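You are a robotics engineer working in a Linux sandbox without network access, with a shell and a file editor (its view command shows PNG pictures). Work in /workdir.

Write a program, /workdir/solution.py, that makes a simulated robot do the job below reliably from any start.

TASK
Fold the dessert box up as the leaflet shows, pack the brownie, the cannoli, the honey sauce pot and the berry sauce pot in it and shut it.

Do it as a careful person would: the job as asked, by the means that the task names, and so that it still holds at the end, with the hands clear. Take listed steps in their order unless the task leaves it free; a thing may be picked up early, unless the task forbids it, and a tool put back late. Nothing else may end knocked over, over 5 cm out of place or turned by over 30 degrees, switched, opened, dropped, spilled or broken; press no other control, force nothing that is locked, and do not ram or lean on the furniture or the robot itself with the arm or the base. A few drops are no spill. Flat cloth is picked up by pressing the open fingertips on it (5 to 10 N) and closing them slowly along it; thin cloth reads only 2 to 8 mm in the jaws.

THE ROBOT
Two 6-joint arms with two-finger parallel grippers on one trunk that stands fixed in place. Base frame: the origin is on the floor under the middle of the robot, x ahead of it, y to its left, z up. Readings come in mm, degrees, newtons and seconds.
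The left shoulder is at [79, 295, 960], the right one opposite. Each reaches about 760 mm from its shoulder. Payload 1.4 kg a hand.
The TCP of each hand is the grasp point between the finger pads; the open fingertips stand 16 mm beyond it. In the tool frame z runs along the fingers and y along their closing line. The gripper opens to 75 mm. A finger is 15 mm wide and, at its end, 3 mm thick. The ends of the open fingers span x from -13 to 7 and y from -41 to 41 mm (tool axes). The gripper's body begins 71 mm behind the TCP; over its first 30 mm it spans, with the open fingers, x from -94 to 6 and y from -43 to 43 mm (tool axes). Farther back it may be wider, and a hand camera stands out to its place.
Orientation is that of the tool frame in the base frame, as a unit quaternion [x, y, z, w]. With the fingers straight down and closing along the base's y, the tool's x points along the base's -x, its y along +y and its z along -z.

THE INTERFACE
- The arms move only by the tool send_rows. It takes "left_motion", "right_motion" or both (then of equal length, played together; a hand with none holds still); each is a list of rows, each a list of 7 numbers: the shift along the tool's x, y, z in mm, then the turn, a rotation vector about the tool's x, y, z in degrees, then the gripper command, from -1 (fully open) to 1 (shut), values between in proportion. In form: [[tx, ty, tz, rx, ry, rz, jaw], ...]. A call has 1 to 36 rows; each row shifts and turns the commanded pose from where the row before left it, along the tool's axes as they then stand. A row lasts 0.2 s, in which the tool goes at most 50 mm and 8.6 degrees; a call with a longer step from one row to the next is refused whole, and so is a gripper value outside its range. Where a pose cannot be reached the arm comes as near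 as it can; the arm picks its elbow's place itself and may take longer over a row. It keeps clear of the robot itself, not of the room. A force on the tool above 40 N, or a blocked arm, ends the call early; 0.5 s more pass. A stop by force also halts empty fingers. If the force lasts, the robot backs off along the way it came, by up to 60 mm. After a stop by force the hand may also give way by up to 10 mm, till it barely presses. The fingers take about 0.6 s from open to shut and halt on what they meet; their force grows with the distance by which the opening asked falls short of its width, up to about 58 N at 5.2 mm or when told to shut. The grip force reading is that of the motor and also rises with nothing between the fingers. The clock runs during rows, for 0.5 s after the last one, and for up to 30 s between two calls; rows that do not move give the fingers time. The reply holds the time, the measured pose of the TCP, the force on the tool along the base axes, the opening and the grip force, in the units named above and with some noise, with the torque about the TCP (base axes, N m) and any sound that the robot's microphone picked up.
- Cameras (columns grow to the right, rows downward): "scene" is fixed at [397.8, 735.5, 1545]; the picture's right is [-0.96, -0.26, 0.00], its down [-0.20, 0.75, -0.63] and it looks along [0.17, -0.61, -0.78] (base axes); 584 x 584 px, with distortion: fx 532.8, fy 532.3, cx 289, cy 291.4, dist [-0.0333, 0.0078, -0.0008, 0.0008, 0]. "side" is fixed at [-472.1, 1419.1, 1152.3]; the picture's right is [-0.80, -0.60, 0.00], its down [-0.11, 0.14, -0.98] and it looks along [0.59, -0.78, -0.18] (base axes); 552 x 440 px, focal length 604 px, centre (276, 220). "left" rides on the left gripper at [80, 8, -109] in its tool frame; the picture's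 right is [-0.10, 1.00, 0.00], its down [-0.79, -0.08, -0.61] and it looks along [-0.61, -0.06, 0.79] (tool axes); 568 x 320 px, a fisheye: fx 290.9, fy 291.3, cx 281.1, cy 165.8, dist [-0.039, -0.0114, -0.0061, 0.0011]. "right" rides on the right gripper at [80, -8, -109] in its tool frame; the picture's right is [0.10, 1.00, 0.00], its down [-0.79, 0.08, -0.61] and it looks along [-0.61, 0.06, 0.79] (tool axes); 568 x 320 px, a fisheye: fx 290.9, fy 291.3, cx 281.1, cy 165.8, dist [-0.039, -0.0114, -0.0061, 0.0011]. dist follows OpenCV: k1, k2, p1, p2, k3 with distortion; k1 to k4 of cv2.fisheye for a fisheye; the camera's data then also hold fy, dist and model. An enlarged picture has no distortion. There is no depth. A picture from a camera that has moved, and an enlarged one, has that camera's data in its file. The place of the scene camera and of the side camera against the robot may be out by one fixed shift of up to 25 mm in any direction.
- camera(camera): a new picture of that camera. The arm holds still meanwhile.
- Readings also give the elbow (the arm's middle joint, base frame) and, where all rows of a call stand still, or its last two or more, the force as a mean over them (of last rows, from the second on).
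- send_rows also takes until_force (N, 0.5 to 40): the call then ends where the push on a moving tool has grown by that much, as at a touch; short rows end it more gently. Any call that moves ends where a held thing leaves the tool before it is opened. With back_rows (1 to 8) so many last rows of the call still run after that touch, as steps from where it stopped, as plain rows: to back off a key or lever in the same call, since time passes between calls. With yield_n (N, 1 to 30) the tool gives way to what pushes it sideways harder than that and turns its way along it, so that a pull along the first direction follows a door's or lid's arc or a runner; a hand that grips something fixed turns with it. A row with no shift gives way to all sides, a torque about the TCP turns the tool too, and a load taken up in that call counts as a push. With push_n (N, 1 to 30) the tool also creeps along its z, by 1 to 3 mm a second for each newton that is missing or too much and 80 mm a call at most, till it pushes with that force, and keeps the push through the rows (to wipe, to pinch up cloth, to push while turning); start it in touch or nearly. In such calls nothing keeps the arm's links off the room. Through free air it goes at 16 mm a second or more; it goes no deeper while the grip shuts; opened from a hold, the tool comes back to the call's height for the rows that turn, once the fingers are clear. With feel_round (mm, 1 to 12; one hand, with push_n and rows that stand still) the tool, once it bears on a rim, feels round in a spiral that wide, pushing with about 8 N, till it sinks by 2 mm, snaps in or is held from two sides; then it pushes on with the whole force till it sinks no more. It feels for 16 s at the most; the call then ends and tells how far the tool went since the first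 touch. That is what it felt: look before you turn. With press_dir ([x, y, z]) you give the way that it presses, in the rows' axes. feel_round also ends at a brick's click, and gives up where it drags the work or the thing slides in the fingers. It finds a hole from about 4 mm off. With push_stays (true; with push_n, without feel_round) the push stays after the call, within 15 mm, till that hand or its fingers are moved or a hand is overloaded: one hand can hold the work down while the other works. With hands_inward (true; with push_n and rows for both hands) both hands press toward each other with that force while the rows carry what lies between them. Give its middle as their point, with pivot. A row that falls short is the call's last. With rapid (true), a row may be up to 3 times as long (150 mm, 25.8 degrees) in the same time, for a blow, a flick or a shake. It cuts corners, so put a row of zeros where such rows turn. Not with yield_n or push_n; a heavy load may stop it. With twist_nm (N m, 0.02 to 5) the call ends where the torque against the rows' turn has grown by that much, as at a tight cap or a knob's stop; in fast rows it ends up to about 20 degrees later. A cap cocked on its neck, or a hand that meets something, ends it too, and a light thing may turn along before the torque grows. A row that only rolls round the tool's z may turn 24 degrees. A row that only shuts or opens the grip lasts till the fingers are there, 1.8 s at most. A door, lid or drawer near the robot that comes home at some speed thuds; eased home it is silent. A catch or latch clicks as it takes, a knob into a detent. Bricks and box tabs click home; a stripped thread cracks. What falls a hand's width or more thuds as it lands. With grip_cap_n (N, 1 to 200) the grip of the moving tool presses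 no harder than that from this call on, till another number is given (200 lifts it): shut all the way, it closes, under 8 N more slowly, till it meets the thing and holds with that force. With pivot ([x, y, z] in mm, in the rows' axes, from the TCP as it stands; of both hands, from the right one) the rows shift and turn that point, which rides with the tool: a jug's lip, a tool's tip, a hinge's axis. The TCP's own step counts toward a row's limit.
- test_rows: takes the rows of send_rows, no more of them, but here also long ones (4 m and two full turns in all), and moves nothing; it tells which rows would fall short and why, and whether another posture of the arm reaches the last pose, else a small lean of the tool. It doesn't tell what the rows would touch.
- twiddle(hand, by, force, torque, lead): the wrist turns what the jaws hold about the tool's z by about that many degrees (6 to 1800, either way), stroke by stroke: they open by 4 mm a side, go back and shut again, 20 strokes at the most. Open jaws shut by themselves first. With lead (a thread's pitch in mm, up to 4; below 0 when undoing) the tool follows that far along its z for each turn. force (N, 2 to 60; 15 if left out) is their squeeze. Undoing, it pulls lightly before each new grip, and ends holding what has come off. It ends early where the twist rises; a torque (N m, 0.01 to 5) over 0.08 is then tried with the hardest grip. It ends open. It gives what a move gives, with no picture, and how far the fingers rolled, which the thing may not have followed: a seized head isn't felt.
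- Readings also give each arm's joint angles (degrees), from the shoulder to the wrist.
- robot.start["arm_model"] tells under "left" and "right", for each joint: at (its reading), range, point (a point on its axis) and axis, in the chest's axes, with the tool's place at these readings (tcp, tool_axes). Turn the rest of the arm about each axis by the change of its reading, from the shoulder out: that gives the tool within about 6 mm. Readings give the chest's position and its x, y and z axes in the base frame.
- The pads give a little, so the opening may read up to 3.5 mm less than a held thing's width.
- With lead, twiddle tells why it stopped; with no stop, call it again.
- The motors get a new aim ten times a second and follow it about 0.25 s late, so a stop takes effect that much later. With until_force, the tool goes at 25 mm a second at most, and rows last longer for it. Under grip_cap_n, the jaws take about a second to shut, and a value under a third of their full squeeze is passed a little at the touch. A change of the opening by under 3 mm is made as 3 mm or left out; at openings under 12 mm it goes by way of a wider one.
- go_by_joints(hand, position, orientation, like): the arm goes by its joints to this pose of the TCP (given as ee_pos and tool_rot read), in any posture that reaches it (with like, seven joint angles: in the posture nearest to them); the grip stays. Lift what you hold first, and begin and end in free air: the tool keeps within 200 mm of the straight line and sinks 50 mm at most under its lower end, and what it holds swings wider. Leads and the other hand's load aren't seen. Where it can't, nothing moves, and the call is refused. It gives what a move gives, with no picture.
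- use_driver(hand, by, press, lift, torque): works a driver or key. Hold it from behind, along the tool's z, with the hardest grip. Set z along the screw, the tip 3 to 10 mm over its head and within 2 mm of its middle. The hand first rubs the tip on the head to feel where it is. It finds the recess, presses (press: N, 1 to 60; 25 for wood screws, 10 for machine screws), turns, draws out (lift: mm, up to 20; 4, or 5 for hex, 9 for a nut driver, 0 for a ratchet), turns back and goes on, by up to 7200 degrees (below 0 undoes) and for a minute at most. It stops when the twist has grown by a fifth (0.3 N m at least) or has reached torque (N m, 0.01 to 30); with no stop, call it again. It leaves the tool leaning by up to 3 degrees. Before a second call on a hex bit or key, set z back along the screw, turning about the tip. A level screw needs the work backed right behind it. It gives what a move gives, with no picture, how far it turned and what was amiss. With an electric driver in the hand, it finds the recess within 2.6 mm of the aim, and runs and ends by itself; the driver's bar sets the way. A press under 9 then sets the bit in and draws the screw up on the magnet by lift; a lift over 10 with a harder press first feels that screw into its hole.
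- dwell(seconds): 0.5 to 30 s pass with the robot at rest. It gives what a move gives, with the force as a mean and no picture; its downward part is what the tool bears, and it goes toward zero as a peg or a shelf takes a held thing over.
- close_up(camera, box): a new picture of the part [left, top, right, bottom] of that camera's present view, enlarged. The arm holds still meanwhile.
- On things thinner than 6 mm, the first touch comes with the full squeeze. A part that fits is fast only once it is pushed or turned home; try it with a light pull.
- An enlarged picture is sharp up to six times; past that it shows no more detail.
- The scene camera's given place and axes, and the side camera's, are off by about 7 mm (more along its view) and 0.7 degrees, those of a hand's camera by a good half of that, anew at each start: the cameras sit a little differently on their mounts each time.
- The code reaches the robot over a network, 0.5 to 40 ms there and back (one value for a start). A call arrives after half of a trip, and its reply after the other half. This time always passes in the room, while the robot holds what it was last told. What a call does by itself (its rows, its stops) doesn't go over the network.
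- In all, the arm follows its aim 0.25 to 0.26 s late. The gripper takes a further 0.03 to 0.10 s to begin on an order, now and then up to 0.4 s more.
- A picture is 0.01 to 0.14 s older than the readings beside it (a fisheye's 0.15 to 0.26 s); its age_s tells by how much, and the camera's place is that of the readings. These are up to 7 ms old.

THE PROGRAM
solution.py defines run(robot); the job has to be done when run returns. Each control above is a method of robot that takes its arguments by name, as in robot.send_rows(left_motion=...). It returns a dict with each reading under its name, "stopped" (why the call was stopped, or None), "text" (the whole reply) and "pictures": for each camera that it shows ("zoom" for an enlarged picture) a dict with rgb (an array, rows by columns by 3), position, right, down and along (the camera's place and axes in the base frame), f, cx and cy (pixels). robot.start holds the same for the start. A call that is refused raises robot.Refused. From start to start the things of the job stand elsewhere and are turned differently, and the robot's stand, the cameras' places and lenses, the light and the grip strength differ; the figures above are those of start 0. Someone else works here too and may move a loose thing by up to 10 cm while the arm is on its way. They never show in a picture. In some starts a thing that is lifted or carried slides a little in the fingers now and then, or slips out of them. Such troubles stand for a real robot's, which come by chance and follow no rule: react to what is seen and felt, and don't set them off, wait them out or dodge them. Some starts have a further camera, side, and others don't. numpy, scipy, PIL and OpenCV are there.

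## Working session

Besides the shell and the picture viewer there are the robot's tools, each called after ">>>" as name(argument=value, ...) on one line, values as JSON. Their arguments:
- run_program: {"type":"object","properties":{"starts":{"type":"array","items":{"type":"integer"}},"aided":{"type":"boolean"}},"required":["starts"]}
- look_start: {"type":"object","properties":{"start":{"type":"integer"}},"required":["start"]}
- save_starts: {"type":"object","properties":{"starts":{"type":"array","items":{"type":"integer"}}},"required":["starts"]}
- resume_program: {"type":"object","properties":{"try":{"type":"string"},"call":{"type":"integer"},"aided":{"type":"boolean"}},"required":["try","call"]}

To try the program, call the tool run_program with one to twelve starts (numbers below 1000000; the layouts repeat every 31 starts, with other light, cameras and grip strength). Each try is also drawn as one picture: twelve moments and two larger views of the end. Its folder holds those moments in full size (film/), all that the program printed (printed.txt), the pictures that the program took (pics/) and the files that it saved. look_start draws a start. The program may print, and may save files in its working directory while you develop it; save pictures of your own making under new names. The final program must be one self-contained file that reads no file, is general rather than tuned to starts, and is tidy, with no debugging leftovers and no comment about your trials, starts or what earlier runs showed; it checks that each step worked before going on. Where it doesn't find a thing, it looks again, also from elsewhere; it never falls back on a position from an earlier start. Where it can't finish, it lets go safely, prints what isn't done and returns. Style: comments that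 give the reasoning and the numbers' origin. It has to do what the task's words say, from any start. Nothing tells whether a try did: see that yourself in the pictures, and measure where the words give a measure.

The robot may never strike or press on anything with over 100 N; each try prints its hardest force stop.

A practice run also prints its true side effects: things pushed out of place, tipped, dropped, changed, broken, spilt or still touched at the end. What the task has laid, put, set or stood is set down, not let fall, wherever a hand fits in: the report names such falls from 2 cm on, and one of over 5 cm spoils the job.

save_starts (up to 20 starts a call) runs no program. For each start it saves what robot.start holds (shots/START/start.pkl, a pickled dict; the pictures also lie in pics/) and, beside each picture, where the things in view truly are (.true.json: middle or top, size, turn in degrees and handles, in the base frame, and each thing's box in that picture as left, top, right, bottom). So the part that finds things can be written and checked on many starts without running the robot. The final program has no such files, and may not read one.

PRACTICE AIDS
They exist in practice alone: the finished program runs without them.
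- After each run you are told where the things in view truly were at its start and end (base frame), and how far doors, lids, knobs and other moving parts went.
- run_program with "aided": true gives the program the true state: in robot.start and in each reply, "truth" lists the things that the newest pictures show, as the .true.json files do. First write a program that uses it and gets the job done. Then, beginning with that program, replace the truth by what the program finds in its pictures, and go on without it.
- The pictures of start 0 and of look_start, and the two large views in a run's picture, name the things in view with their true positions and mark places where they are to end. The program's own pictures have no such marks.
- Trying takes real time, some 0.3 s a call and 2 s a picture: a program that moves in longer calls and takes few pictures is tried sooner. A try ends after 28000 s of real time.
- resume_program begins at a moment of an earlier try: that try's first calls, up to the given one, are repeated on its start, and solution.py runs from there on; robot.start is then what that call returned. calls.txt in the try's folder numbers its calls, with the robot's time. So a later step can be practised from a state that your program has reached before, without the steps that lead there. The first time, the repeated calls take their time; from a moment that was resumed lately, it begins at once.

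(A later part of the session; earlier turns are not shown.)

>>> run_program(starts=[93,98,99,100,102,115,117,118,120,121,122,123], aided=true)

```text
start 93: the program ran to its end; ended at 173 s after 113 calls; force stops 1, the hardest at 40 N; side effects: none; picture: runs/074_start93/film.png
truly, at the start (base frame, mm): dessert box middle [483.0, 254.0, 741.0], turned -81.0 degrees; brownie middle [569.0, -122.0, 762.0], turned -110.0 degrees; dessert box inside top [487.0, 254.0, 743.0], turned -81.0 degrees; cannoli middle [645.0, -127.0, 763.0], turned -98.0 degrees; honey sauce pot middle [503.0, -72.0, 762.0], turned -102.0 degrees; berry sauce pot middle [428.0, -113.0, 762.0], turned -102.0 degrees; dessert box front wall middle [388.0, 238.0, 741.0], turned to 0.0 degrees (shut 90.0, open 0.0); dessert box right front ear middle [410.0, 111.0, 741.0], turned to -0.0 degrees (shut 90.0, open 0.0); dessert box right outer wall middle [505.0, 120.0, 741.0], turned to 0.0 degrees (shut 90.0, open 0.0); dessert box left front ear middle [369.0, 365.0, 741.0], turned to -0.0 degrees (shut 90.0, open 0.0); dessert box right wall top middle [511.0, 84.0, 741.0], turned to 0.0 degrees (shut 90.0, open 0.0); dessert box right inner wall middle [517.0, 49.0, 741.0], turned to 0.0 degrees (shut 90.0, open 0.0); dessert box left outer wall middle [461.0, 388.0, 741.0], turned to 0.0 degrees (shut 90.0, open 0.0); dessert box back wall middle [579.0, 269.0, 741.0], turned to -0.0 degrees (shut 90.0, open 0.0); dessert box right back ear middle [598.0, 142.0, 741.0], turned to 0.0 degrees (shut 90.0, open 0.0); dessert box left wall top middle [456.0, 423.0, 741.0], turned to 0.0 degrees (shut 90.0, open 0.0)
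truly, at the end (base frame, mm): dessert box middle [499.0, 250.0, 742.0], turned -83.0 degrees; brownie middle [569.0, -122.0, 762.0], turned -110.0 degrees; dessert box inside top [503.0, 251.0, 743.0], turned -83.0 degrees; cannoli middle [645.0, -127.0, 763.0], turned -98.0 degrees; honey sauce pot middle [503.0, -72.0, 762.0], turned -102.0 degrees; berry sauce pot middle [428.0, -113.0, 762.0], turned -102.0 degrees; dessert box left front ear middle [389.0, 366.0, 742.0], turned to 0.3 degrees (shut 90.0, open 0.0); dessert box left inner wall middle [473.0, 456.0, 742.0], turned to -0.0 degrees (shut 90.0, open 0.0); dessert box left wall top middle [477.0, 421.0, 742.0], turned to -0.0 degrees (shut 90.0, open 0.0); dessert box left outer wall middle [482.0, 385.0, 742.0], turned to 0.0 degrees (shut 90.0, open 0.0); dessert box front wall middle [404.0, 238.0, 741.0], turned to 0.0 degrees (shut 90.0, open 0.0); dessert box left back ear middle [577.0, 390.0, 742.0], turned to 0.0 degrees (shut 90.0, open 0.0); dessert box right front ear middle [421.0, 110.0, 742.0], turned to 0.1 degrees (shut 90.0, open 0.0); dessert box back wall middle [595.0, 262.0, 742.0], turned to -0.1 degrees (shut 90.0, open 0.0)
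truly, parts that move: dessert box front wall turns from 90 (shut) to 0 (open) degrees: 0 at the start, 0 to 1.9 on the way, 0 at the end; dessert box right front ear turns from 90 (shut) to 0 (open) degrees: -0 at the start, -0 to 0.1 on the way, 0.1 at the end; dessert box right outer wall turns from 90 (shut) to 0 (open) degrees: 0 at the start, 0 to 0.1 on the way, 0.1 at the end; dessert box left front ear turns from 90 (shut) to 0 (open) degrees: -0 at the start, -0 to 0.3 on the way, 0.3 at the end; dessert box right wall top turns from 90 (shut) to 0 (open) degrees: 0 at the start, 0 to 0 on the way, 0 at the end; dessert box right inner wall turns from 90 (shut) to 0 (open) degrees: 0 at the start, 0 to 0 on the way, -0 at the end; dessert box left outer wall turns from 90 (shut) to 0 (open) degrees: 0 at the start, 0 to 0.1 on the way, 0 at the end; dessert box back wall turns from 90 (shut) to 0 (open) degrees: -0 at the start, -0.1 to -0 on the way, -0.1 at the end

start 98: the program ran to its end; ended at 888 s after 503 calls; force stops 3, the hardest at 40 N; side effects: none; picture: runs/074_start98/film.png
truly, at the start (base frame, mm): dessert box middle [407.0, 167.0, 741.0], turned -89.0 degrees; brownie middle [471.0, -222.0, 762.0], turned -95.0 degrees; dessert box inside top [411.0, 167.0, 743.0], turned -89.0 degrees; cannoli middle [545.0, -207.0, 763.0], turned -83.0 degrees; honey sauce pot middle [394.0, -191.0, 762.0], turned -87.0 degrees; berry sauce pot middle [332.0, -249.0, 762.0], turned -87.0 degrees; dessert board middle [436.0, -214.0, 746.0], turned -87.0 degrees; dessert box right inner wall middle [411.0, -40.0, 741.0], turned to 0.0 degrees (shut 90.0, open 0.0); dessert box right front ear middle [314.0, 36.0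, 741.0], turned to -0.0 degrees (shut 90.0, open 0.0); dessert box right wall top middle [411.0, -5.0, 741.0], turned to 0.0 degrees (shut 90.0, open 0.0); dessert box front wall middle [310.0, 164.0, 741.0], turned to 0.0 degrees (shut 90.0, open 0.0); dessert box right outer wall middle [410.0, 31.0, 741.0], turned to 0.0 degrees (shut 90.0, open 0.0); dessert box right back ear middle [505.0, 40.0, 741.0], turned to 0.0 degrees (shut 90.0, open 0.0); dessert box left front ear middle [309.0, 293.0, 741.0], turned to -0.0 degrees (shut 90.0, open 0.0); dessert box back wall middle [503.0, 169.0, 741.0], turned to -0.0 degrees (shut 90.0, open 0.0); dessert box left outer wall middle [404.0, 303.0, 741.0], turned to 0.0 degrees (shut 90.0, open 0.0)
truly, at the end (base frame, mm): dessert box middle [429.0, 80.0, 741.0], turned -84.0 degrees; brownie middle [471.0, -222.0, 762.0], turned -95.0 degrees; dessert box inside top [433.0, 80.0, 743.0], turned -84.0 degrees; cannoli middle [545.0, -207.0, 763.0], turned -83.0 degrees; honey sauce pot middle [394.0, -191.0, 762.0], turned -87.0 degrees; berry sauce pot middle [332.0, -249.0, 762.0], turned -87.0 degrees; dessert box left inner wall middle [414.0, 229.0, 810.0], turned to 35.5 degrees (shut 90.0, open 0.0); dessert box left wall top middle [413.0, 240.0, 777.0], turned to 45.6 degrees (shut 90.0, open 0.0); dessert box left lid wing middle [485.0, 203.0, 870.0], turned to -1.4 degrees (shut 90.0, open 0.0); dessert box left outer wall middle [416.0, 211.0, 758.0], turned to 29.9 degrees (shut 90.0, open 0.0); dessert box left front ear middle [383.0, 179.0, 773.0], turned to 84.6 degrees (shut 90.0, open 0.0); dessert board middle [436.0, -214.0, 746.0], turned -87.0 degrees; dessert box left back ear middle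 [454.0, 187.0, 773.0], turned to 82.8 degrees (shut 90.0, open 0.0); dessert box tuck flap middle [472.0, 84.0, 944.0], turned to 65.2 degrees (shut 90.0, open 0.0); dessert box front wall middle [365.0, 74.0, 774.0], turned to 89.4 degrees (shut 90.0, open 0.0); dessert box lid middle [496.0, 87.0, 869.0], turned to -0.8 degrees (shut 90.0, open 0.0)
truly, parts that move: dessert box right inner wall turns from 90 (shut) to 0 (open) degrees: 0 at the start, 0 to 117.6 on the way, 88.2 at the end; dessert box right front ear turns from 90 (shut) to 0 (open) degrees: -0 at the start, -0 to 142.6 on the way, 89.6 at the end; dessert box right wall top turns from 90 (shut) to 0 (open) degrees: 0 at the start, -0.4 to 94 on the way, 91.2 at the end; dessert box front wall turns from 90 (shut) to 0 (open) degrees: 0 at the start, 0 to 113.7 on the way, 89.4 at the end; dessert box right outer wall turns from 90 (shut) to 0 (open) degrees: 0 at the start, -0.1 to 90.4 on the way, 89.6 at the end; dessert box right back ear turns from 90 (shut) to 0 (open) degrees: 0 at the start, -78.6 to 164.6 on the way, 89.6 at the end; dessert box left front ear turns from 90 (shut) to 0 (open) degrees: -0 at the start, -3.2 to 142.8 on the way, 84.6 at the end; dessert box back wall turns from 90 (shut) to 0 (open) degrees: -0 at the start, -0.1 to 162.4 on the way, 88.8 at the end

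start 99: the program ran to its end; ended at 1095 s after 633 calls; force stops 0; side effects: none; picture: runs/074_start99/film.png
truly, at the start (base frame, mm): dessert box middle [380.0, 289.0, 741.0], turned -110.0 degrees; brownie middle [468.0, -105.0, 762.0], turned -90.0 degrees; dessert box inside top [383.0, 287.0, 743.0], turned -110.0 degrees; cannoli middle [541.0, -85.0, 763.0], turned -78.0 degrees; honey sauce pot middle [389.0, -82.0, 762.0], turned -82.0 degrees; berry sauce pot middle [333.0, -145.0, 762.0], turned -82.0 degrees; dessert box right outer wall middle [332.0, 161.0, 741.0], turned to 0.0 degrees (shut 90.0, open 0.0); dessert box right wall top middle [320.0, 127.0, 741.0], turned to 0.0 degrees (shut 90.0, open 0.0); dessert box right front ear middle [246.0, 201.0, 741.0], turned to -0.0 degrees (shut 90.0, open 0.0); dessert box right inner wall middle [308.0, 94.0, 741.0], turned to 0.0 degrees (shut 90.0, open 0.0); dessert box right back ear middle [424.0, 135.0, 741.0], turned to 0.0 degrees (shut 90.0, open 0.0); dessert box front wall middle [289.0, 322.0, 741.0], turned to 0.0 degrees (shut 90.0, open 0.0); dessert box back wall middle [470.0, 255.0, 741.0], turned to -0.0 degrees (shut 90.0, open 0.0); dessert box right lid wing middle [520.0, 113.0, 741.0], turned to 0.0 degrees (shut 90.0, open 0.0); dessert box lid middle [559.0, 222.0, 741.0], turned to -0.0 degrees (shut 90.0, open 0.0); dessert box left front ear middle [335.0, 442.0, 741.0], turned to -0.0 degrees (shut 90.0, open 0.0)
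truly, at the end (base frame, mm): dessert box middle [487.0, 116.0, 741.0], turned -66.0 degrees; brownie middle [492.0, 162.0, 753.0], turned -153.0 degrees; dessert box inside top [491.0, 117.0, 743.0], turned -66.0 degrees; cannoli middle [538.0, 84.0, 754.0], turned -67.0 degrees; honey sauce pot middle [438.0, 136.0, 753.0], turned -89.0 degrees; berry sauce pot middle [477.0, 78.0, 753.0], turned -87.0 degrees; dessert box left lid wing middle [482.0, 232.0, 869.0], turned to 46.4 degrees (shut 90.0, open 0.0); dessert box left wall top middle [447.0, 207.0, 806.0], turned to 93.0 degrees (shut 90.0, open 0.0); dessert box left front ear middle [414.0, 193.0, 773.0], turned to 89.6 degrees (shut 90.0, open 0.0); dessert box left outer wall middle [445.0, 210.0, 774.0], turned to 89.6 degrees (shut 90.0, open 0.0); dessert box left inner wall middle [448.0, 204.0, 774.0], turned to 86.3 degrees (shut 90.0, open 0.0); dessert box left back ear middle [479.0, 221.0, 772.0], turned to 89.6 degrees (shut 90.0, open 0.0); dessert box tuck flap middle [514.0, 127.0, 937.0], turned to 75.4 degrees (shut 90.0, open 0.0); dessert box lid middle [542.0, 140.0, 869.0], turned to 1.7 degrees (shut 90.0, open 0.0); dessert board middle [432.0, -101.0, 746.0], turned -82.0 degrees; dessert box front wall middle [428.0, 90.0, 774.0], turned to 89.6 degrees (shut 90.0, open 0.0)
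truly, parts that move: dessert box right outer wall turns from 90 (shut) to 0 (open) degrees: 0 at the start, -0.1 to 90.4 on the way, 89.6 at the end; dessert box right wall top turns from 90 (shut) to 0 (open) degrees: 0 at the start, -0.3 to 94 on the way, 92.7 at the end; dessert box right front ear turns from 90 (shut) to 0 (open) degrees: -0 at the start, -0 to 154 on the way, 89.6 at the end; dessert box right inner wall turns from 90 (shut) to 0 (open) degrees: 0 at the start, 0 to 112.1 on the way, 86.7 at the end; dessert box right back ear turns from 90 (shut) to 0 (open) degrees: 0 at the start, -76.7 to 160.5 on the way, 89.6 at the end; dessert box front wall turns from 90 (shut) to 0 (open) degrees: 0 at the start, 0 to 111.6 on the way, 89.6 at the end; dessert box back wall turns from 90 (shut) to 0 (open) degrees: -0 at the start, -0.3 to 161.8 on the way, 91 at the end; dessert box right lid wing turns from 90 (shut) to 0 (open) degrees: 0 at the start, 0 to 0.1 on the way, 0.1 at the end

start 100: the program ran to its end; ended at 1141 s after 678 calls; force stops 0; side effects: none; picture: runs/074_start100/film.png
truly, at the start (base frame, mm): dessert box middle [420.0, 234.0, 741.0], turned -101.0 degrees; brownie middle [541.0, -264.0, 762.0], turned 171.0 degrees; dessert box inside top [424.0, 233.0, 743.0], turned -101.0 degrees; cannoli middle [549.0, -339.0, 763.0], turned -177.0 degrees; honey sauce pot middle [577.0, -190.0, 762.0], turned 179.0 degrees; berry sauce pot middle [524.0, -123.0, 762.0], turned 179.0 degrees; dessert box right front ear middle [302.0, 126.0, 741.0], turned to -0.0 degrees (shut 90.0, open 0.0); dessert box right wall top middle [388.0, 65.0, 741.0], turned to 0.0 degrees (shut 90.0, open 0.0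); dessert box right outer wall middle [394.0, 100.0, 741.0], turned to 0.0 degrees (shut 90.0, open 0.0); dessert box right inner wall middle [381.0, 31.0, 741.0], turned to 0.0 degrees (shut 90.0, open 0.0); dessert box front wall middle [325.0, 252.0, 741.0], turned to 0.0 degrees (shut 90.0, open 0.0); dessert box right back ear middle [489.0, 90.0, 741.0], turned to 0.0 degrees (shut 90.0, open 0.0); dessert box back wall middle [515.0, 216.0, 741.0], turned to -0.0 degrees (shut 90.0, open 0.0); dessert box right lid wing middle [587.0, 84.0, 741.0], turned to 0.0 degrees (shut 90.0, open 0.0); dessert box left front ear middle [351.0, 378.0, 741.0], turned to -0.0 degrees (shut 90.0, open 0.0); dessert box left outer wall middle [445.0, 368.0, 741.0], turned to 0.0 degrees (shut 90.0, open 0.0)
truly, at the end (base frame, mm): dessert box middle [425.0, 77.0, 741.0], turned -110.0 degrees; brownie middle [461.0, 104.0, 753.0], turned 160.0 degrees; dessert box inside top [429.0, 75.0, 743.0], turned -110.0 degrees; cannoli middle [432.0, 25.0, 754.0], turned -112.0 degrees; honey sauce pot middle [403.0, 123.0, 753.0], turned 144.0 degrees; berry sauce pot middle [386.0, 48.0, 753.0], turned -167.0 degrees; dessert box left front ear middle [425.0, 183.0, 773.0], turned to 89.9 degrees (shut 90.0, open 0.0); dessert box left wall top middle [459.0, 171.0, 806.0], turned to 94.3 degrees (shut 90.0, open 0.0); dessert box left lid wing middle [476.0, 151.0, 862.0], turned to 101.6 degrees (shut 90.0, open 0.0); dessert box left outer wall middle [460.0, 174.0, 774.0], turned to 89.6 degrees (shut 90.0, open 0.0); dessert box left inner wall middle [457.0, 167.0, 774.0], turned to 85.1 degrees (shut 90.0, open 0.0); dessert box tuck flap middle [426.0, 76.0, 927.0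], turned to 73.7 degrees (shut 90.0, open 0.0); dessert box front wall middle [364.0, 98.0, 774.0], turned to 89.4 degrees (shut 90.0, open 0.0); dessert box left back ear middle [491.0, 159.0, 772.0], turned to 89.9 degrees (shut 90.0, open 0.0); dessert board middle [551.0, -229.0, 746.0], turned 179.0 degrees; dessert box lid middle [469.0, 61.0, 867.0], turned to 13.9 degrees (shut 90.0, open 0.0)
truly, parts that move: dessert box right front ear turns from 90 (shut) to 0 (open) degrees: -0 at the start, -0 to 144.7 on the way, 89.6 at the end; dessert box right wall top turns from 90 (shut) to 0 (open) degrees: 0 at the start, -0.4 to 93.7 on the way, 92 at the end; dessert box right outer wall turns from 90 (shut) to 0 (open) degrees: 0 at the start, -0.1 to 90.4 on the way, 89.6 at the end; dessert box right inner wall turns from 90 (shut) to 0 (open) degrees: 0 at the start, 0 to 113 on the way, 87.4 at the end; dessert box front wall turns from 90 (shut) to 0 (open) degrees: 0 at the start, 0 to 119.4 on the way, 89.4 at the end; dessert box right back ear turns from 90 (shut) to 0 (open) degrees: 0 at the start, -78.7 to 158.8 on the way, 89.6 at the end; dessert box back wall turns from 90 (shut) to 0 (open) degrees: -0 at the start, -0.5 to 162.4 on the way, 90.5 at the end; dessert box right lid wing turns from 90 (shut) to 0 (open) degrees: 0 at the start, 0 to 172 on the way, 101.5 at the end

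start 102: the program ran to its end; ended at 1004 s after 595 calls; force stops 0; side effects: none; picture: runs/074_start102/film.png
truly, at the start (base frame, mm): dessert box middle [338.0, 219.0, 741.0], turned -64.0 degrees; brownie middle [399.0, -148.0, 762.0], turned 27.0 degrees; dessert box inside top [341.0, 221.0, 743.0], turned -64.0 degrees; cannoli middle [348.0, -93.0, 763.0], turned 39.0 degrees; honey sauce pot middle [414.0, -229.0, 762.0], turned 35.0 degrees; berry sauce pot middle [497.0, -250.0, 762.0], turned 35.0 degrees; dessert box front wall middle [251.0, 176.0, 741.0], turned to 0.0 degrees (shut 90.0, open 0.0); dessert box right front ear middle [310.0, 61.0, 741.0], turned to -0.0 degrees (shut 90.0, open 0.0); dessert box right outer wall middle [398.0, 97.0, 741.0], turned to 0.0 degrees (shut 90.0, open 0.0); dessert box right wall top middle [414.0, 65.0, 741.0], turned to 0.0 degrees (shut 90.0, open 0.0); dessert box right inner wall middle [430.0, 33.0, 741.0], turned to 0.0 degrees (shut 90.0, open 0.0); dessert box back wall middle [424.0, 262.0, 741.0], turned to -0.0 degrees (shut 90.0, open 0.0); dessert box right back ear middle [480.0, 146.0, 741.0], turned to 0.0 degrees (shut 90.0, open 0.0); dessert box left front ear middle [195.0, 292.0, 741.0], turned to -0.0 degrees (shut 90.0, open 0.0); dessert box left outer wall middle [277.0, 340.0, 741.0], turned to 0.0 degrees (shut 90.0, open 0.0); dessert box left wall top middle [261.0, 373.0, 741.0], turned to 0.0 degrees (shut 90.0, open 0.0)
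truly, at the end (base frame, mm): dessert box middle [417.0, 97.0, 741.0], turned -119.0 degrees; brownie middle [455.0, 127.0, 753.0], turned -113.0 degrees; dessert box inside top [421.0, 95.0, 743.0], turned -119.0 degrees; cannoli middle [439.0, 48.0, 754.0], turned 68.0 degrees; honey sauce pot middle [409.0, 150.0, 753.0], turned -1.0 degrees; berry sauce pot middle [378.0, 79.0, 753.0], turned 6.0 degrees; dessert box left front ear middle [436.0, 202.0, 773.0], turned to 89.6 degrees (shut 90.0, open 0.0); dessert box left wall top middle [467.0, 185.0, 806.0], turned to 94.7 degrees (shut 90.0, open 0.0); dessert box left outer wall middle [468.0, 188.0, 774.0], turned to 89.6 degrees (shut 90.0, open 0.0); dessert box left inner wall middle [465.0, 181.0, 774.0], turned to 84.7 degrees (shut 90.0, open 0.0); dessert board middle [411.0, -182.0, 746.0], turned 35.0 degrees; dessert box left lid wing middle [461.0, 173.0, 780.0], turned to 101.9 degrees (shut 90.0, open 0.0); dessert box front wall middle [361.0, 129.0, 774.0], turned to 89.5 degrees (shut 90.0, open 0.0); dessert box tuck flap middle [364.0, 127.0, 773.0], turned to 88.1 degrees (shut 90.0, open 0.0); dessert box left back ear middle [497.0, 167.0, 772.0], turned to 89.6 degrees (shut 90.0, open 0.0); dessert box lid middle [418.0, 97.0, 804.0], turned to 91.5 degrees (shut 90.0, open 0.0)
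truly, parts that move: dessert box front wall turns from 90 (shut) to 0 (open) degrees: 0 at the start, 0 to 115.7 on the way, 89.5 at the end; dessert box right front ear turns from 90 (shut) to 0 (open) degrees: -0 at the start, -0 to 149.8 on the way, 89.6 at the end; dessert box right outer wall turns from 90 (shut) to 0 (open) degrees: 0 at the start, -0.2 to 90.4 on the way, 89.6 at the end; dessert box right wall top turns from 90 (shut) to 0 (open) degrees: 0 at the start, -0.4 to 93.6 on the way, 91.8 at the end; dessert box right inner wall turns from 90 (shut) to 0 (open) degrees: 0 at the start, 0 to 113.7 on the way, 87.6 at the end; dessert box back wall turns from 90 (shut) to 0 (open) degrees: -0 at the start, -0.1 to 161.2 on the way, 90.6 at the end; dessert box right back ear turns from 90 (shut) to 0 (open) degrees: 0 at the start, -74.8 to 149.9 on the way, 89.6 at the end; dessert box left front ear turns from 90 (shut) to 0 (open) degrees: -0 at the start, -0 to 172 on the way, 89.6 at the end

start 115: the program ran to its end; ended at 222 s after 138 calls; force stops 0; side effects: none; picture: runs/074_start115/film.png
truly, at the start (base frame, mm): dessert box middle [456.0, 334.0, 741.0], turned -84.0 degrees; brownie middle [573.0, -41.0, 762.0], turned -94.0 degrees; dessert box inside top [459.0, 334.0, 743.0], turned -84.0 degrees; cannoli middle [647.0, -25.0, 763.0], turned -82.0 degrees; honey sauce pot middle [495.0, -11.0, 762.0], turned -86.0 degrees; berry sauce pot middle [435.0, -71.0, 762.0], turned -86.0 degrees; dessert box front wall middle [360.0, 323.0, 741.0], turned to 0.0 degrees (shut 90.0, open 0.0); dessert box right front ear middle [375.0, 195.0, 741.0], turned to -0.0 degrees (shut 90.0, open 0.0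); dessert box right outer wall middle [470.0, 198.0, 741.0], turned to 0.0 degrees (shut 90.0, open 0.0); dessert box right wall top middle [474.0, 163.0, 741.0], turned to 0.0 degrees (shut 90.0, open 0.0); dessert box left front ear middle [347.0, 451.0, 741.0], turned to -0.0 degrees (shut 90.0, open 0.0); dessert box right inner wall middle [478.0, 128.0, 741.0], turned to 0.0 degrees (shut 90.0, open 0.0); dessert box left outer wall middle [441.0, 469.0, 741.0], turned to 0.0 degrees (shut 90.0, open 0.0); dessert box back wall middle [552.0, 344.0, 741.0], turned to -0.0 degrees (shut 90.0, open 0.0); dessert box right back ear middle [564.0, 216.0, 741.0], turned to 0.0 degrees (shut 90.0, open 0.0); dessert box left wall top middle [437.0, 504.0, 741.0], turned to 0.0 degrees (shut 90.0, open 0.0)
truly, at the end (base frame, mm): dessert box middle [456.0, 334.0, 741.0], turned -84.0 degrees; brownie middle [573.0, -41.0, 762.0], turned -94.0 degrees; dessert box inside top [459.0, 334.0, 743.0], turned -84.0 degrees; cannoli middle [647.0, -25.0, 763.0], turned -82.0 degrees; honey sauce pot middle [495.0, -11.0, 762.0], turned -86.0 degrees; berry sauce pot middle [435.0, -71.0, 762.0], turned -86.0 degrees; dessert box left front ear middle [347.0, 451.0, 741.0], turned to -0.0 degrees (shut 90.0, open 0.0); dessert box front wall middle [360.0, 323.0, 741.0], turned to 0.0 degrees (shut 90.0, open 0.0); dessert box left outer wall middle [441.0, 469.0, 741.0], turned to 0.0 degrees (shut 90.0, open 0.0); dessert box left wall top middle [437.0, 504.0, 741.0], turned to 0.0 degrees (shut 90.0, open 0.0); dessert box left inner wall middle [433.0, 539.0, 741.0], turned to 0.0 degrees (shut 90.0, open 0.0); dessert box right front ear middle [375.0, 195.0,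 741.0], turned to -0.0 degrees (shut 90.0, open 0.0); dessert box left back ear middle [536.0, 472.0, 741.0], turned to 0.0 degrees (shut 90.0, open 0.0); dessert box back wall middle [552.0, 344.0, 741.0], turned to -0.0 degrees (shut 90.0, open 0.0); dessert box right outer wall middle [470.0, 198.0, 741.0], turned to 0.0 degrees (shut 90.0, open 0.0); dessert box right wall top middle [474.0, 163.0, 741.0], turned to 0.0 degrees (shut 90.0, open 0.0)
truly, parts that move: dessert box front wall turns from 90 (shut) to 0 (open) degrees: 0 at the start, 0 to 0 on the way, 0 at the end; dessert box right front ear turns from 90 (shut) to 0 (open) degrees: -0 at the start, -0 to -0 on the way, -0 at the end; dessert box right outer wall turns from 90 (shut) to 0 (open) degrees: 0 at the start, 0 to 0 on the way, 0 at the end; dessert box right wall top turns from 90 (shut) to 0 (open) degrees: 0 at the start, 0 to 0 on the way, 0 at the end; dessert box left front ear turns from 90 (shut) to 0 (open) degrees: -0 at the start, -0 to -0 on the way, -0 at the end; dessert box right inner wall turns from 90 (shut) to 0 (open) degrees: 0 at the start, 0 to 0 on the way, 0 at the end; dessert box left outer wall turns from 90 (shut) to 0 (open) degrees: 0 at the start, 0 to 0 on the way, 0 at the end; dessert box back wall turns from 90 (shut) to 0 (open) degrees: -0 at the start, -0 to -0 on the way, -0 at the end

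start 117: the program ran to its end; ended at 1053 s after 639 calls; force stops 1, the hardest at 42 N; side effects: none; picture: runs/074_start117/film.png
truly, at the start (base frame, mm): dessert box middle [316.0, 212.0, 741.0], turned -112.0 degrees; brownie middle [421.0, -176.0, 762.0], turned -99.0 degrees; dessert box inside top [319.0, 211.0, 743.0], turned -112.0 degrees; cannoli middle [496.0, -168.0, 763.0], turned -87.0 degrees; honey sauce pot middle [347.0, -140.0, 762.0], turned -91.0 degrees; berry sauce pot middle [281.0, -194.0, 762.0], turned -91.0 degrees; dessert box right outer wall middle [265.0, 86.0, 741.0], turned to 0.0 degrees (shut 90.0, open 0.0); dessert box right back ear middle [357.0, 57.0, 741.0], turned to 0.0 degrees (shut 90.0, open 0.0); dessert box right wall top middle [252.0, 52.0, 741.0], turned to 0.0 degrees (shut 90.0, open 0.0); dessert box back wall middle [405.0, 176.0, 741.0], turned to -0.0 degrees (shut 90.0, open 0.0); dessert box right front ear middle [180.0, 128.0, 741.0], turned to -0.0 degrees (shut 90.0, open 0.0); dessert box right inner wall middle [239.0, 20.0, 741.0], turned to 0.0 degrees (shut 90.0, open 0.0); dessert box front wall middle [226.0, 248.0, 741.0], turned to 0.0 degrees (shut 90.0, open 0.0); dessert box right lid wing middle [452.0, 33.0, 741.0], turned to 0.0 degrees (shut 90.0, open 0.0); dessert box lid middle [494.0, 142.0, 741.0], turned to -0.0 degrees (shut 90.0, open 0.0); dessert box left outer wall middle [366.0, 339.0, 741.0], turned to 0.0 degrees (shut 90.0, open 0.0)
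truly, at the end (base frame, mm): dessert box middle [438.0, 115.0, 741.0], turned -114.0 degrees; brownie middle [476.0, 149.0, 753.0], turned 159.0 degrees; dessert box inside top [442.0, 114.0, 743.0], turned -114.0 degrees; cannoli middle [460.0, 71.0, 754.0], turned -115.0 degrees; honey sauce pot middle [426.0, 168.0, 753.0], turned -143.0 degrees; berry sauce pot middle [400.0, 100.0, 753.0], turned 159.0 degrees; dessert box left front ear middle [447.0, 221.0, 773.0], turned to 89.6 degrees (shut 90.0, open 0.0); dessert box left wall top middle [479.0, 207.0, 806.0], turned to 94.3 degrees (shut 90.0, open 0.0); dessert board middle [386.0, -166.0, 746.0], turned -91.0 degrees; dessert box left outer wall middle [481.0, 210.0, 774.0], turned to 89.6 degrees (shut 90.0, open 0.0); dessert box front wall middle [380.0, 142.0, 774.0], turned to 89.3 degrees (shut 90.0, open 0.0); dessert box left inner wall middle [478.0, 203.0, 774.0], turned to 85.1 degrees (shut 90.0, open 0.0); dessert box left lid wing middle [475.0, 194.0, 780.0], turned to 102.0 degrees (shut 90.0, open 0.0); dessert box tuck flap middle [383.0, 140.0, 773.0], turned to 88.1 degrees (shut 90.0, open 0.0); dessert box left back ear middle [511.0, 192.0, 772.0], turned to 89.6 degrees (shut 90.0, open 0.0); dessert box lid middle [439.0, 115.0, 804.0], turned to 91.5 degrees (shut 90.0, open 0.0)
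truly, parts that move: dessert box right outer wall turns from 90 (shut) to 0 (open) degrees: 0 at the start, -1.2 to 90.4 on the way, 89.6 at the end; dessert box right back ear turns from 90 (shut) to 0 (open) degrees: 0 at the start, -77.3 to 162.3 on the way, 89.6 at the end; dessert box right wall top turns from 90 (shut) to 0 (open) degrees: 0 at the start, -0.3 to 93.3 on the way, 90.5 at the end; dessert box back wall turns from 90 (shut) to 0 (open) degrees: -0 at the start, -0 to 162 on the way, 90.6 at the end; dessert box right front ear turns from 90 (shut) to 0 (open) degrees: -0 at the start, -0 to 143.4 on the way, 89.6 at the end; dessert box right inner wall turns from 90 (shut) to 0 (open) degrees: 0 at the start, 0 to 117 on the way, 88.9 at the end; dessert box front wall turns from 90 (shut) to 0 (open) degrees: 0 at the start, 0 to 114.8 on the way, 89.3 at the end; dessert box right lid wing turns from 90 (shut) to 0 (open) degrees: 0 at the start, 0 to 172 on the way, 102.2 at the end

start 118: the program ran to its end; ended at 1150 s after 682 calls; force stops 0; side effects: none; picture: runs/074_start118/film.png
truly, at the start (base frame, mm): dessert box middle [365.0, 120.0, 741.0], turned -97.0 degrees; brownie middle [402.0, -265.0, 762.0], turned 85.0 degrees; dessert box inside top [369.0, 119.0, 743.0], turned -97.0 degrees; cannoli middle [328.0, -278.0, 763.0], turned 97.0 degrees; honey sauce pot middle [479.0, -297.0, 762.0], turned 93.0 degrees; berry sauce pot middle [541.0, -239.0, 762.0], turned 93.0 degrees; dessert box right front ear middle [255.0, 3.0, 741.0], turned to -0.0 degrees (shut 90.0, open 0.0); dessert box right outer wall middle [349.0, -15.0, 741.0], turned to 0.0 degrees (shut 90.0, open 0.0);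 dessert box front wall middle [269.0, 131.0, 741.0], turned to 0.0 degrees (shut 90.0, open 0.0); dessert box right wall top middle [345.0, -51.0, 741.0], turned to 0.0 degrees (shut 90.0, open 0.0); dessert board middle [438.0, -273.0, 746.0], turned 93.0 degrees; dessert box right inner wall middle [341.0, -86.0, 741.0], turned to 0.0 degrees (shut 90.0, open 0.0); dessert box right back ear middle [445.0, -19.0, 741.0], turned to 0.0 degrees (shut 90.0, open 0.0); dessert box back wall middle [461.0, 109.0, 741.0], turned to -0.0 degrees (shut 90.0, open 0.0); dessert box left front ear middle [285.0, 258.0, 741.0], turned to -0.0 degrees (shut 90.0, open 0.0); dessert box left outer wall middle [380.0, 255.0, 741.0], turned to 0.0 degrees (shut 90.0, open 0.0)
truly, at the end (base frame, mm): dessert box middle [436.0, 109.0, 741.0], turned -140.0 degrees; brownie middle [496.0, 109.0, 753.0], turned 40.0 degrees; dessert box inside top [439.0, 106.0, 743.0], turned -140.0 degrees; cannoli middle [438.0, 48.0, 754.0], turned 39.0 degrees; honey sauce pot middle [467.0, 144.0, 753.0], turned 52.0 degrees; berry sauce pot middle [421.0, 79.0, 753.0], turned 29.0 degrees; dessert board middle [438.0, -273.0, 746.0], turned 93.0 degrees; dessert box front wall middle [395.0, 159.0, 774.0], turned to 89.2 degrees (shut 90.0, open 0.0); dessert box tuck flap middle [397.0, 157.0, 773.0], turned to 88.6 degrees (shut 90.0, open 0.0); dessert box left front ear middle [491.0, 201.0, 773.0], turned to 89.6 degrees (shut 90.0, open 0.0); dessert box left wall top middle [514.0, 173.0, 806.0], turned to 94.3 degrees (shut 90.0, open 0.0); dessert box lid middle [437.0, 109.0, 804.0], turned to 91.0 degrees (shut 90.0, open 0.0); dessert box left lid wing middle [503.0, 165.0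, 780.0], turned to 102.0 degrees (shut 90.0, open 0.0); dessert box left inner wall middle [511.0, 171.0, 774.0], turned to 85.1 degrees (shut 90.0, open 0.0); dessert box left outer wall middle [516.0, 176.0, 774.0], turned to 89.6 degrees (shut 90.0, open 0.0); dessert box right front ear middle [337.0, 73.0, 773.0], turned to 89.6 degrees (shut 90.0, open 0.0)
truly, parts that move: dessert box right front ear turns from 90 (shut) to 0 (open) degrees: -0 at the start, -0 to 146.6 on the way, 89.6 at the end; dessert box right outer wall turns from 90 (shut) to 0 (open) degrees: 0 at the start, -0.1 to 90.5 on the way, 89.6 at the end; dessert box front wall turns from 90 (shut) to 0 (open) degrees: 0 at the start, 0 to 107.9 on the way, 89.2 at the end; dessert box right wall top turns from 90 (shut) to 0 (open) degrees: 0 at the start, -0.4 to 94 on the way, 91.6 at the end; dessert box right inner wall turns from 90 (shut) to 0 (open) degrees: 0 at the start, -0.1 to 118.1 on the way, 87.8 at the end; dessert box right back ear turns from 90 (shut) to 0 (open) degrees: 0 at the start, -78.8 to 163.9 on the way, 89.6 at the end; dessert box back wall turns from 90 (shut) to 0 (open) degrees: -0 at the start, -0.4 to 162.6 on the way, 91.1 at the end; dessert box left front ear turns from 90 (shut) to 0 (open) degrees: -0 at the start, -1.7 to 144.5 on the way, 89.6 at the end

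start 120: the program ran to its end; ended at 1162 s after 642 calls; force stops 1, the hardest at 40 N; side effects: db board was pushed out of place; picture: runs/074_start120/film.png
truly, at the start (base frame, mm): dessert box middle [420.0, 181.0, 741.0], turned -68.0 degrees; brownie middle [467.0, -232.0, 762.0], turned -111.0 degrees; dessert box inside top [424.0, 183.0, 743.0], turned -68.0 degrees; cannoli middle [542.0, -239.0, 763.0], turned -99.0 degrees; honey sauce pot middle [401.0, -181.0, 762.0], turned -103.0 degrees; berry sauce pot middle [326.0, -220.0, 762.0], turned -103.0 degrees; dessert board middle [435.0, -214.0, 746.0], turned -103.0 degrees; dessert box front wall middle [331.0, 145.0, 741.0], turned to 0.0 degrees (shut 90.0, open 0.0); dessert box right front ear middle [381.0, 26.0, 741.0], turned to -0.0 degrees (shut 90.0, open 0.0); dessert box left front ear middle [284.0, 264.0, 741.0], turned to -0.0 degrees (shut 90.0, open 0.0); dessert box right inner wall middle [499.0, -11.0, 741.0], turned to 0.0 degrees (shut 90.0, open 0.0); dessert box right outer wall middle [472.0, 55.0, 741.0], turned to 0.0 degrees (shut 90.0, open 0.0); dessert box right wall top middle [486.0, 22.0, 741.0], turned to 0.0 degrees (shut 90.0, open 0.0); dessert box left outer wall middle [369.0, 307.0, 741.0], turned to 0.0 degrees (shut 90.0, open 0.0); dessert box left wall top middle [355.0, 340.0, 741.0], turned to 0.0 degrees (shut 90.0, open 0.0); dessert box back wall middle [510.0, 218.0, 741.0], turned to -0.0 degrees (shut 90.0, open 0.0)
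truly, at the end (base frame, mm): dessert box middle [431.0, -86.0, 805.0], turned -84.0 degrees; brownie middle [294.0, 90.0, 750.0], turned -105.0 degrees; dessert box inside top [429.0, -86.0, 809.0], turned -84.0 degrees; cannoli middle [383.0, -140.0, 756.0], turned -87.0 degrees; honey sauce pot middle [384.0, -76.0, 762.0], turned 138.0 degrees; berry sauce pot middle [308.0, -12.0, 760.0], turned -87.0 degrees; dessert box right lid wing middle [316.0, -213.0, 854.0], turned to 25.2 degrees (shut 90.0, open 0.0); dessert box right wall top middle [377.0, -193.0, 805.0], turned to 91.6 degrees (shut 90.0, open 0.0); dessert box right back ear middle [411.0, -189.0, 840.0], turned to 89.6 degrees (shut 90.0, open 0.0); dessert box right outer wall middle [410.0, -192.0, 805.0], turned to 89.6 degrees (shut 90.0, open 0.0); dessert box right inner wall middle [409.0, -185.0, 805.0], turned to 87.7 degrees (shut 90.0, open 0.0); dessert board middle [449.0, -267.0, 746.0], turned -89.0 degrees; dessert box right front ear middle [411.0, -189.0, 770.0], turned to 89.6 degrees (shut 90.0, open 0.0); dessert box lid middle [304.0, -100.0, 864.0], turned to 2.2 degrees (shut 90.0, open 0.0); dessert box tuck flap middle [230.0, -108.0, 834.0], turned to 60.2 degrees (shut 90.0, open 0.0); dessert box back wall middle [398.0, -89.0, 869.0], turned to 91.2 degrees (shut 90.0, open 0.0)
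truly, parts that move: dessert box front wall turns from 90 (shut) to 0 (open) degrees: 0 at the start, 0 to 117 on the way, 90.1 at the end; dessert box right front ear turns from 90 (shut) to 0 (open) degrees: -0 at the start, -0 to 148.6 on the way, 89.6 at the end; dessert box left front ear turns from 90 (shut) to 0 (open) degrees: -0 at the start, -1.5 to 171.4 on the way, 89.6 at the end; dessert box right inner wall turns from 90 (shut) to 0 (open) degrees: 0 at the start, 0 to 113.3 on the way, 87.7 at the end; dessert box right outer wall turns from 90 (shut) to 0 (open) degrees: 0 at the start, -0.1 to 90.4 on the way, 89.6 at the end; dessert box right wall top turns from 90 (shut) to 0 (open) degrees: 0 at the start, -0.4 to 93.5 on the way, 91.6 at the end; dessert box left outer wall turns from 90 (shut) to 0 (open) degrees: 0 at the start, -0.1 to 90.7 on the way, 89.6 at the end; dessert box left wall top turns from 90 (shut) to 0 (open) degrees: 0 at the start, 0 to 99 on the way, 94.4 at the end

start 121: the program ran to its end; ended at 1163 s after 674 calls; force stops 0; side effects: none; picture: runs/074_start121/film.png
truly, at the start (base frame, mm): dessert box middle [427.0, 243.0, 741.0], turned -117.0 degrees; brownie middle [516.0, -93.0, 762.0], turned -97.0 degrees; dessert box inside top [431.0, 241.0, 743.0], turned -117.0 degrees; cannoli middle [591.0, -82.0, 763.0], turned -85.0 degrees; honey sauce pot middle [441.0, -60.0, 762.0], turned -89.0 degrees; berry sauce pot middle [376.0, -116.0, 762.0], turned -89.0 degrees; dessert box right front ear middle [284.0, 171.0, 741.0], turned to -0.0 degrees (shut 90.0, open 0.0); dessert box right outer wall middle [365.0, 122.0, 741.0], turned to 0.0 degrees (shut 90.0,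 open 0.0); dessert box right wall top middle [349.0, 90.0, 741.0], turned to 0.0 degrees (shut 90.0, open 0.0); dessert box right inner wall middle [333.0, 58.0, 741.0], turned to 0.0 degrees (shut 90.0, open 0.0); dessert box front wall middle [342.0, 286.0, 741.0], turned to 0.0 degrees (shut 90.0, open 0.0); dessert box right back ear middle [454.0, 85.0, 741.0], turned to 0.0 degrees (shut 90.0, open 0.0); dessert box back wall middle [513.0, 199.0, 741.0], turned to -0.0 degrees (shut 90.0, open 0.0); dessert box left front ear middle [401.0, 401.0, 741.0], turned to -0.0 degrees (shut 90.0, open 0.0); dessert box right lid wing middle [546.0, 51.0, 741.0], turned to 0.0 degrees (shut 90.0, open 0.0); dessert box left outer wall middle [489.0, 364.0, 741.0], turned to 0.0 degrees (shut 90.0, open 0.0)
truly, at the end (base frame, mm): dessert box middle [403.0, 120.0, 741.0], turned -121.0 degrees; brownie middle [442.0, 149.0, 753.0], turned 153.0 degrees; dessert box inside top [406.0, 118.0, 743.0], turned -121.0 degrees; cannoli middle [412.0, 64.0, 754.0], turned -119.0 degrees; honey sauce pot middle [395.0, 175.0, 753.0], turned -151.0 degrees; berry sauce pot middle [362.0, 104.0, 753.0], turned -150.0 degrees; dessert box left front ear middle [424.0, 224.0, 773.0], turned to 89.6 degrees (shut 90.0, open 0.0); dessert box left wall top middle [455.0, 205.0, 806.0], turned to 94.4 degrees (shut 90.0, open 0.0); dessert box front wall middle [348.0, 153.0, 774.0], turned to 89.4 degrees (shut 90.0, open 0.0); dessert box tuck flap middle [350.0, 152.0, 773.0], turned to 88.1 degrees (shut 90.0, open 0.0); dessert box left outer wall middle [457.0, 208.0, 774.0], turned to 89.6 degrees (shut 90.0, open 0.0); dessert box left lid wing middle [449.0, 194.0,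 780.0], turned to 101.9 degrees (shut 90.0, open 0.0); dessert box left inner wall middle [453.0, 202.0, 774.0], turned to 84.9 degrees (shut 90.0, open 0.0); dessert box lid middle [403.0, 119.0, 804.0], turned to 91.5 degrees (shut 90.0, open 0.0); dessert box left back ear middle [485.0, 187.0, 772.0], turned to 89.6 degrees (shut 90.0, open 0.0); dessert box right front ear middle [320.0, 53.0, 773.0], turned to 89.6 degrees (shut 90.0, open 0.0)
truly, parts that move: dessert box right front ear turns from 90 (shut) to 0 (open) degrees: -0 at the start, -1.4 to 153.7 on the way, 89.6 at the end; dessert box right outer wall turns from 90 (shut) to 0 (open) degrees: 0 at the start, -8.9 to 90.4 on the way, 89.6 at the end; dessert box right wall top turns from 90 (shut) to 0 (open) degrees: 0 at the start, -0.1 to 91.6 on the way, 89.4 at the end; dessert box right inner wall turns from 90 (shut) to 0 (open) degrees: 0 at the start, 0 to 117.1 on the way, 90 at the end; dessert box front wall turns from 90 (shut) to 0 (open) degrees: 0 at the start, 0 to 116.9 on the way, 89.4 at the end; dessert box right back ear turns from 90 (shut) to 0 (open) degrees: 0 at the start, -41.8 to 154.5 on the way, 89.6 at the end; dessert box back wall turns from 90 (shut) to 0 (open) degrees: -0 at the start, -0.1 to 162.5 on the way, 90.6 at the end; dessert box left front ear turns from 90 (shut) to 0 (open) degrees: -0 at the start, -2 to 172 on the way, 89.6 at the end

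start 122: the program ran to its end; ended at 1039 s after 639 calls; force stops 2, the hardest at 40 N; side effects: none; picture: runs/074_start122/film.png
truly, at the start (base frame, mm): dessert box middle [421.0, 152.0, 741.0], turned -109.0 degrees; brownie middle [524.0, -163.0, 762.0], turned -93.0 degrees; dessert box inside top [425.0, 151.0, 743.0], turned -109.0 degrees; cannoli middle [597.0, -146.0, 763.0], turned -81.0 degrees; honey sauce pot middle [446.0, -135.0, 762.0], turned -85.0 degrees; berry sauce pot middle [386.0, -196.0, 762.0], turned -85.0 degrees; dessert box right front ear middle [289.0, 62.0, 741.0], turned to -0.0 degrees (shut 90.0, open 0.0); dessert box front wall middle [330.0, 184.0, 741.0], turned to 0.0 degrees (shut 90.0, open 0.0); dessert box right outer wall middle [377.0, 24.0, 741.0], turned to 0.0 degrees (shut 90.0, open 0.0); dessert box right wall top middle [365.0, -10.0, 741.0], turned to 0.0 degrees (shut 90.0, open 0.0); dessert box right inner wall middle [354.0, -44.0, 741.0], turned to 0.0 degrees (shut 90.0, open 0.0); dessert box right back ear middle [469.0, 0.0, 741.0], turned to 0.0 degrees (shut 90.0, open 0.0); dessert box back wall middle [512.0, 121.0, 741.0], turned to -0.0 degrees (shut 90.0, open 0.0); dessert box left front ear middle [373.0, 305.0, 741.0], turned to -0.0 degrees (shut 90.0, open 0.0); dessert box left outer wall middle [465.0, 281.0, 741.0], turned to 0.0 degrees (shut 90.0, open 0.0); dessert box left wall top middle [477.0, 315.0, 741.0], turned to 0.0 degrees (shut 90.0, open 0.0)
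truly, at the end (base frame, mm): dessert box middle [446.0, 88.0, 741.0], turned -109.0 degrees; brownie middle [476.0, 122.0, 753.0], turned 164.0 degrees; dessert box inside top [450.0, 86.0, 743.0], turned -109.0 degrees; cannoli middle [465.0, 40.0, 754.0], turned -104.0 degrees; honey sauce pot middle [426.0, 137.0, 753.0], turned -127.0 degrees; berry sauce pot middle [404.0, 68.0, 753.0], turned -125.0 degrees; dessert box left front ear middle [446.0, 194.0, 773.0], turned to 89.6 degrees (shut 90.0, open 0.0); dessert box left wall top middle [479.0, 182.0, 806.0], turned to 93.9 degrees (shut 90.0, open 0.0); dessert box left outer wall middle [480.0, 185.0, 774.0], turned to 89.6 degrees (shut 90.0, open 0.0); dessert box left inner wall middle [478.0, 179.0, 774.0], turned to 85.5 degrees (shut 90.0, open 0.0); dessert box left lid wing middle [475.0, 169.0, 780.0], turned to 102.1 degrees (shut 90.0, open 0.0); dessert box front wall middle [385.0, 109.0, 774.0], turned to 89.3 degrees (shut 90.0, open 0.0); dessert box tuck flap middle [388.0, 108.0, 773.0], turned to 88.1 degrees (shut 90.0, open 0.0); dessert box left back ear middle [512.0, 170.0, 772.0], turned to 89.6 degrees (shut 90.0, open 0.0); dessert board middle [488.0, -156.0, 746.0], turned -85.0 degrees; dessert box lid middle [447.0, 87.0, 804.0], turned to 91.5 degrees (shut 90.0, open 0.0)
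truly, parts that move: dessert box right front ear turns from 90 (shut) to 0 (open) degrees: -0 at the start, -0 to 139 on the way, 89.6 at the end; dessert box front wall turns from 90 (shut) to 0 (open) degrees: 0 at the start, 0 to 117.6 on the way, 89.3 at the end; dessert box right outer wall turns from 90 (shut) to 0 (open) degrees: 0 at the start, -0.1 to 90.4 on the way, 89.6 at the end; dessert box right wall top turns from 90 (shut) to 0 (open) degrees: 0 at the start, -0.4 to 98.5 on the way, 92.1 at the end; dessert box right inner wall turns from 90 (shut) to 0 (open) degrees: 0 at the start, 0 to 112.6 on the way, 87.2 at the end; dessert box right back ear turns from 90 (shut) to 0 (open) degrees: 0 at the start, -76.5 to 164.6 on the way, 89.6 at the end; dessert box back wall turns from 90 (shut) to 0 (open) degrees: -0 at the start, -0 to 161.8 on the way, 90.6 at the end; dessert box left front ear turns from 90 (shut) to 0 (open) degrees: -0 at the start, -2.4 to 144.1 on the way, 89.6 at the end

start 123: the program ran to its end; ended at 1300 s after 780 calls; force stops 3, the hardest at 42 N; side effects: none; picture: runs/074_start123/film.png
truly, at the start (base frame, mm): dessert box middle [384.0, 224.0, 741.0], turned -98.0 degrees; brownie middle [481.0, -116.0, 762.0], turned -101.0 degrees; dessert box inside top [388.0, 224.0, 743.0], turned -98.0 degrees; cannoli middle [556.0, -109.0, 763.0], turned -89.0 degrees; honey sauce pot middle [408.0, -77.0, 762.0], turned -93.0 degrees; berry sauce pot middle [340.0, -129.0, 762.0], turned -93.0 degrees; dessert box right front ear middle [271.0, 111.0, 741.0], turned to -0.0 degrees (shut 90.0, open 0.0); dessert box right outer wall middle [364.0, 90.0, 741.0], turned to 0.0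 degrees (shut 90.0, open 0.0); dessert box right wall top middle [359.0, 54.0, 741.0], turned to 0.0 degrees (shut 90.0, open 0.0); dessert box right inner wall middle [353.0, 20.0, 741.0], turned to 0.0 degrees (shut 90.0, open 0.0); dessert box front wall middle [289.0, 239.0, 741.0], turned to 0.0 degrees (shut 90.0, open 0.0); dessert box right back ear middle [459.0, 83.0, 741.0], turned to 0.0 degrees (shut 90.0, open 0.0); dessert box back wall middle [479.0, 210.0, 741.0], turned to -0.0 degrees (shut 90.0, open 0.0); dessert box left front ear middle [308.0, 366.0, 741.0], turned to -0.0 degrees (shut 90.0, open 0.0); dessert box right lid wing middle [557.0, 81.0, 741.0], turned to 0.0 degrees (shut 90.0, open 0.0); dessert box left outer wall middle [404.0, 359.0, 741.0], turned to 0.0 degrees (shut 90.0, open 0.0)
truly, at the end (base frame, mm): dessert box middle [462.0, 116.0, 741.0], turned -124.0 degrees; brownie middle [513.0, 141.0, 753.0], turned -116.0 degrees; dessert box inside top [465.0, 114.0, 743.0], turned -124.0 degrees; cannoli middle [481.0, 65.0, 754.0], turned -119.0 degrees; honey sauce pot middle [455.0, 164.0, 753.0], turned -156.0 degrees; berry sauce pot middle [425.0, 96.0, 753.0], turned -153.0 degrees; dessert box left front ear middle [488.0, 219.0, 773.0], turned to 89.6 degrees (shut 90.0, open 0.0); dessert box front wall middle [408.0, 152.0, 774.0], turned to 89.3 degrees (shut 90.0, open 0.0); dessert box tuck flap middle [411.0, 150.0, 773.0], turned to 88.5 degrees (shut 90.0, open 0.0); dessert box left wall top middle [518.0, 199.0, 806.0], turned to 94.6 degrees (shut 90.0, open 0.0); dessert box left lid wing middle [511.0, 188.0, 780.0], turned to 101.9 degrees (shut 90.0, open 0.0); dessert box left outer wall middle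 [520.0, 202.0, 774.0], turned to 89.6 degrees (shut 90.0, open 0.0); dessert box left inner wall middle [516.0, 196.0, 774.0], turned to 84.8 degrees (shut 90.0, open 0.0); dessert box lid middle [462.0, 116.0, 804.0], turned to 91.1 degrees (shut 90.0, open 0.0); dessert box left back ear middle [547.0, 179.0, 772.0], turned to 89.6 degrees (shut 90.0, open 0.0); dessert board middle [446.0, -104.0, 746.0], turned -93.0 degrees
truly, parts that move: dessert box right front ear turns from 90 (shut) to 0 (open) degrees: -0 at the start, -0 to 148.4 on the way, 89.6 at the end; dessert box right outer wall turns from 90 (shut) to 0 (open) degrees: 0 at the start, -0.1 to 90.5 on the way, 89.6 at the end; dessert box right wall top turns from 90 (shut) to 0 (open) degrees: 0 at the start, -0.3 to 91.6 on the way, 89.2 at the end; dessert box right inner wall turns from 90 (shut) to 0 (open) degrees: 0 at the start, 0 to 119.1 on the way, 90.1 at the end; dessert box front wall turns from 90 (shut) to 0 (open) degrees: 0 at the start, 0 to 121.5 on the way, 89.3 at the end; dessert box right back ear turns from 90 (shut) to 0 (open) degrees: 0 at the start, -78.4 to 156.2 on the way, 89.6 at the end; dessert box back wall turns from 90 (shut) to 0 (open) degrees: -0 at the start, -0.3 to 162.3 on the way, 91 at the end; dessert box left front ear turns from 90 (shut) to 0 (open) degrees: -0 at the start, -0 to 144.5 on the way, 89.6 at the end
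```

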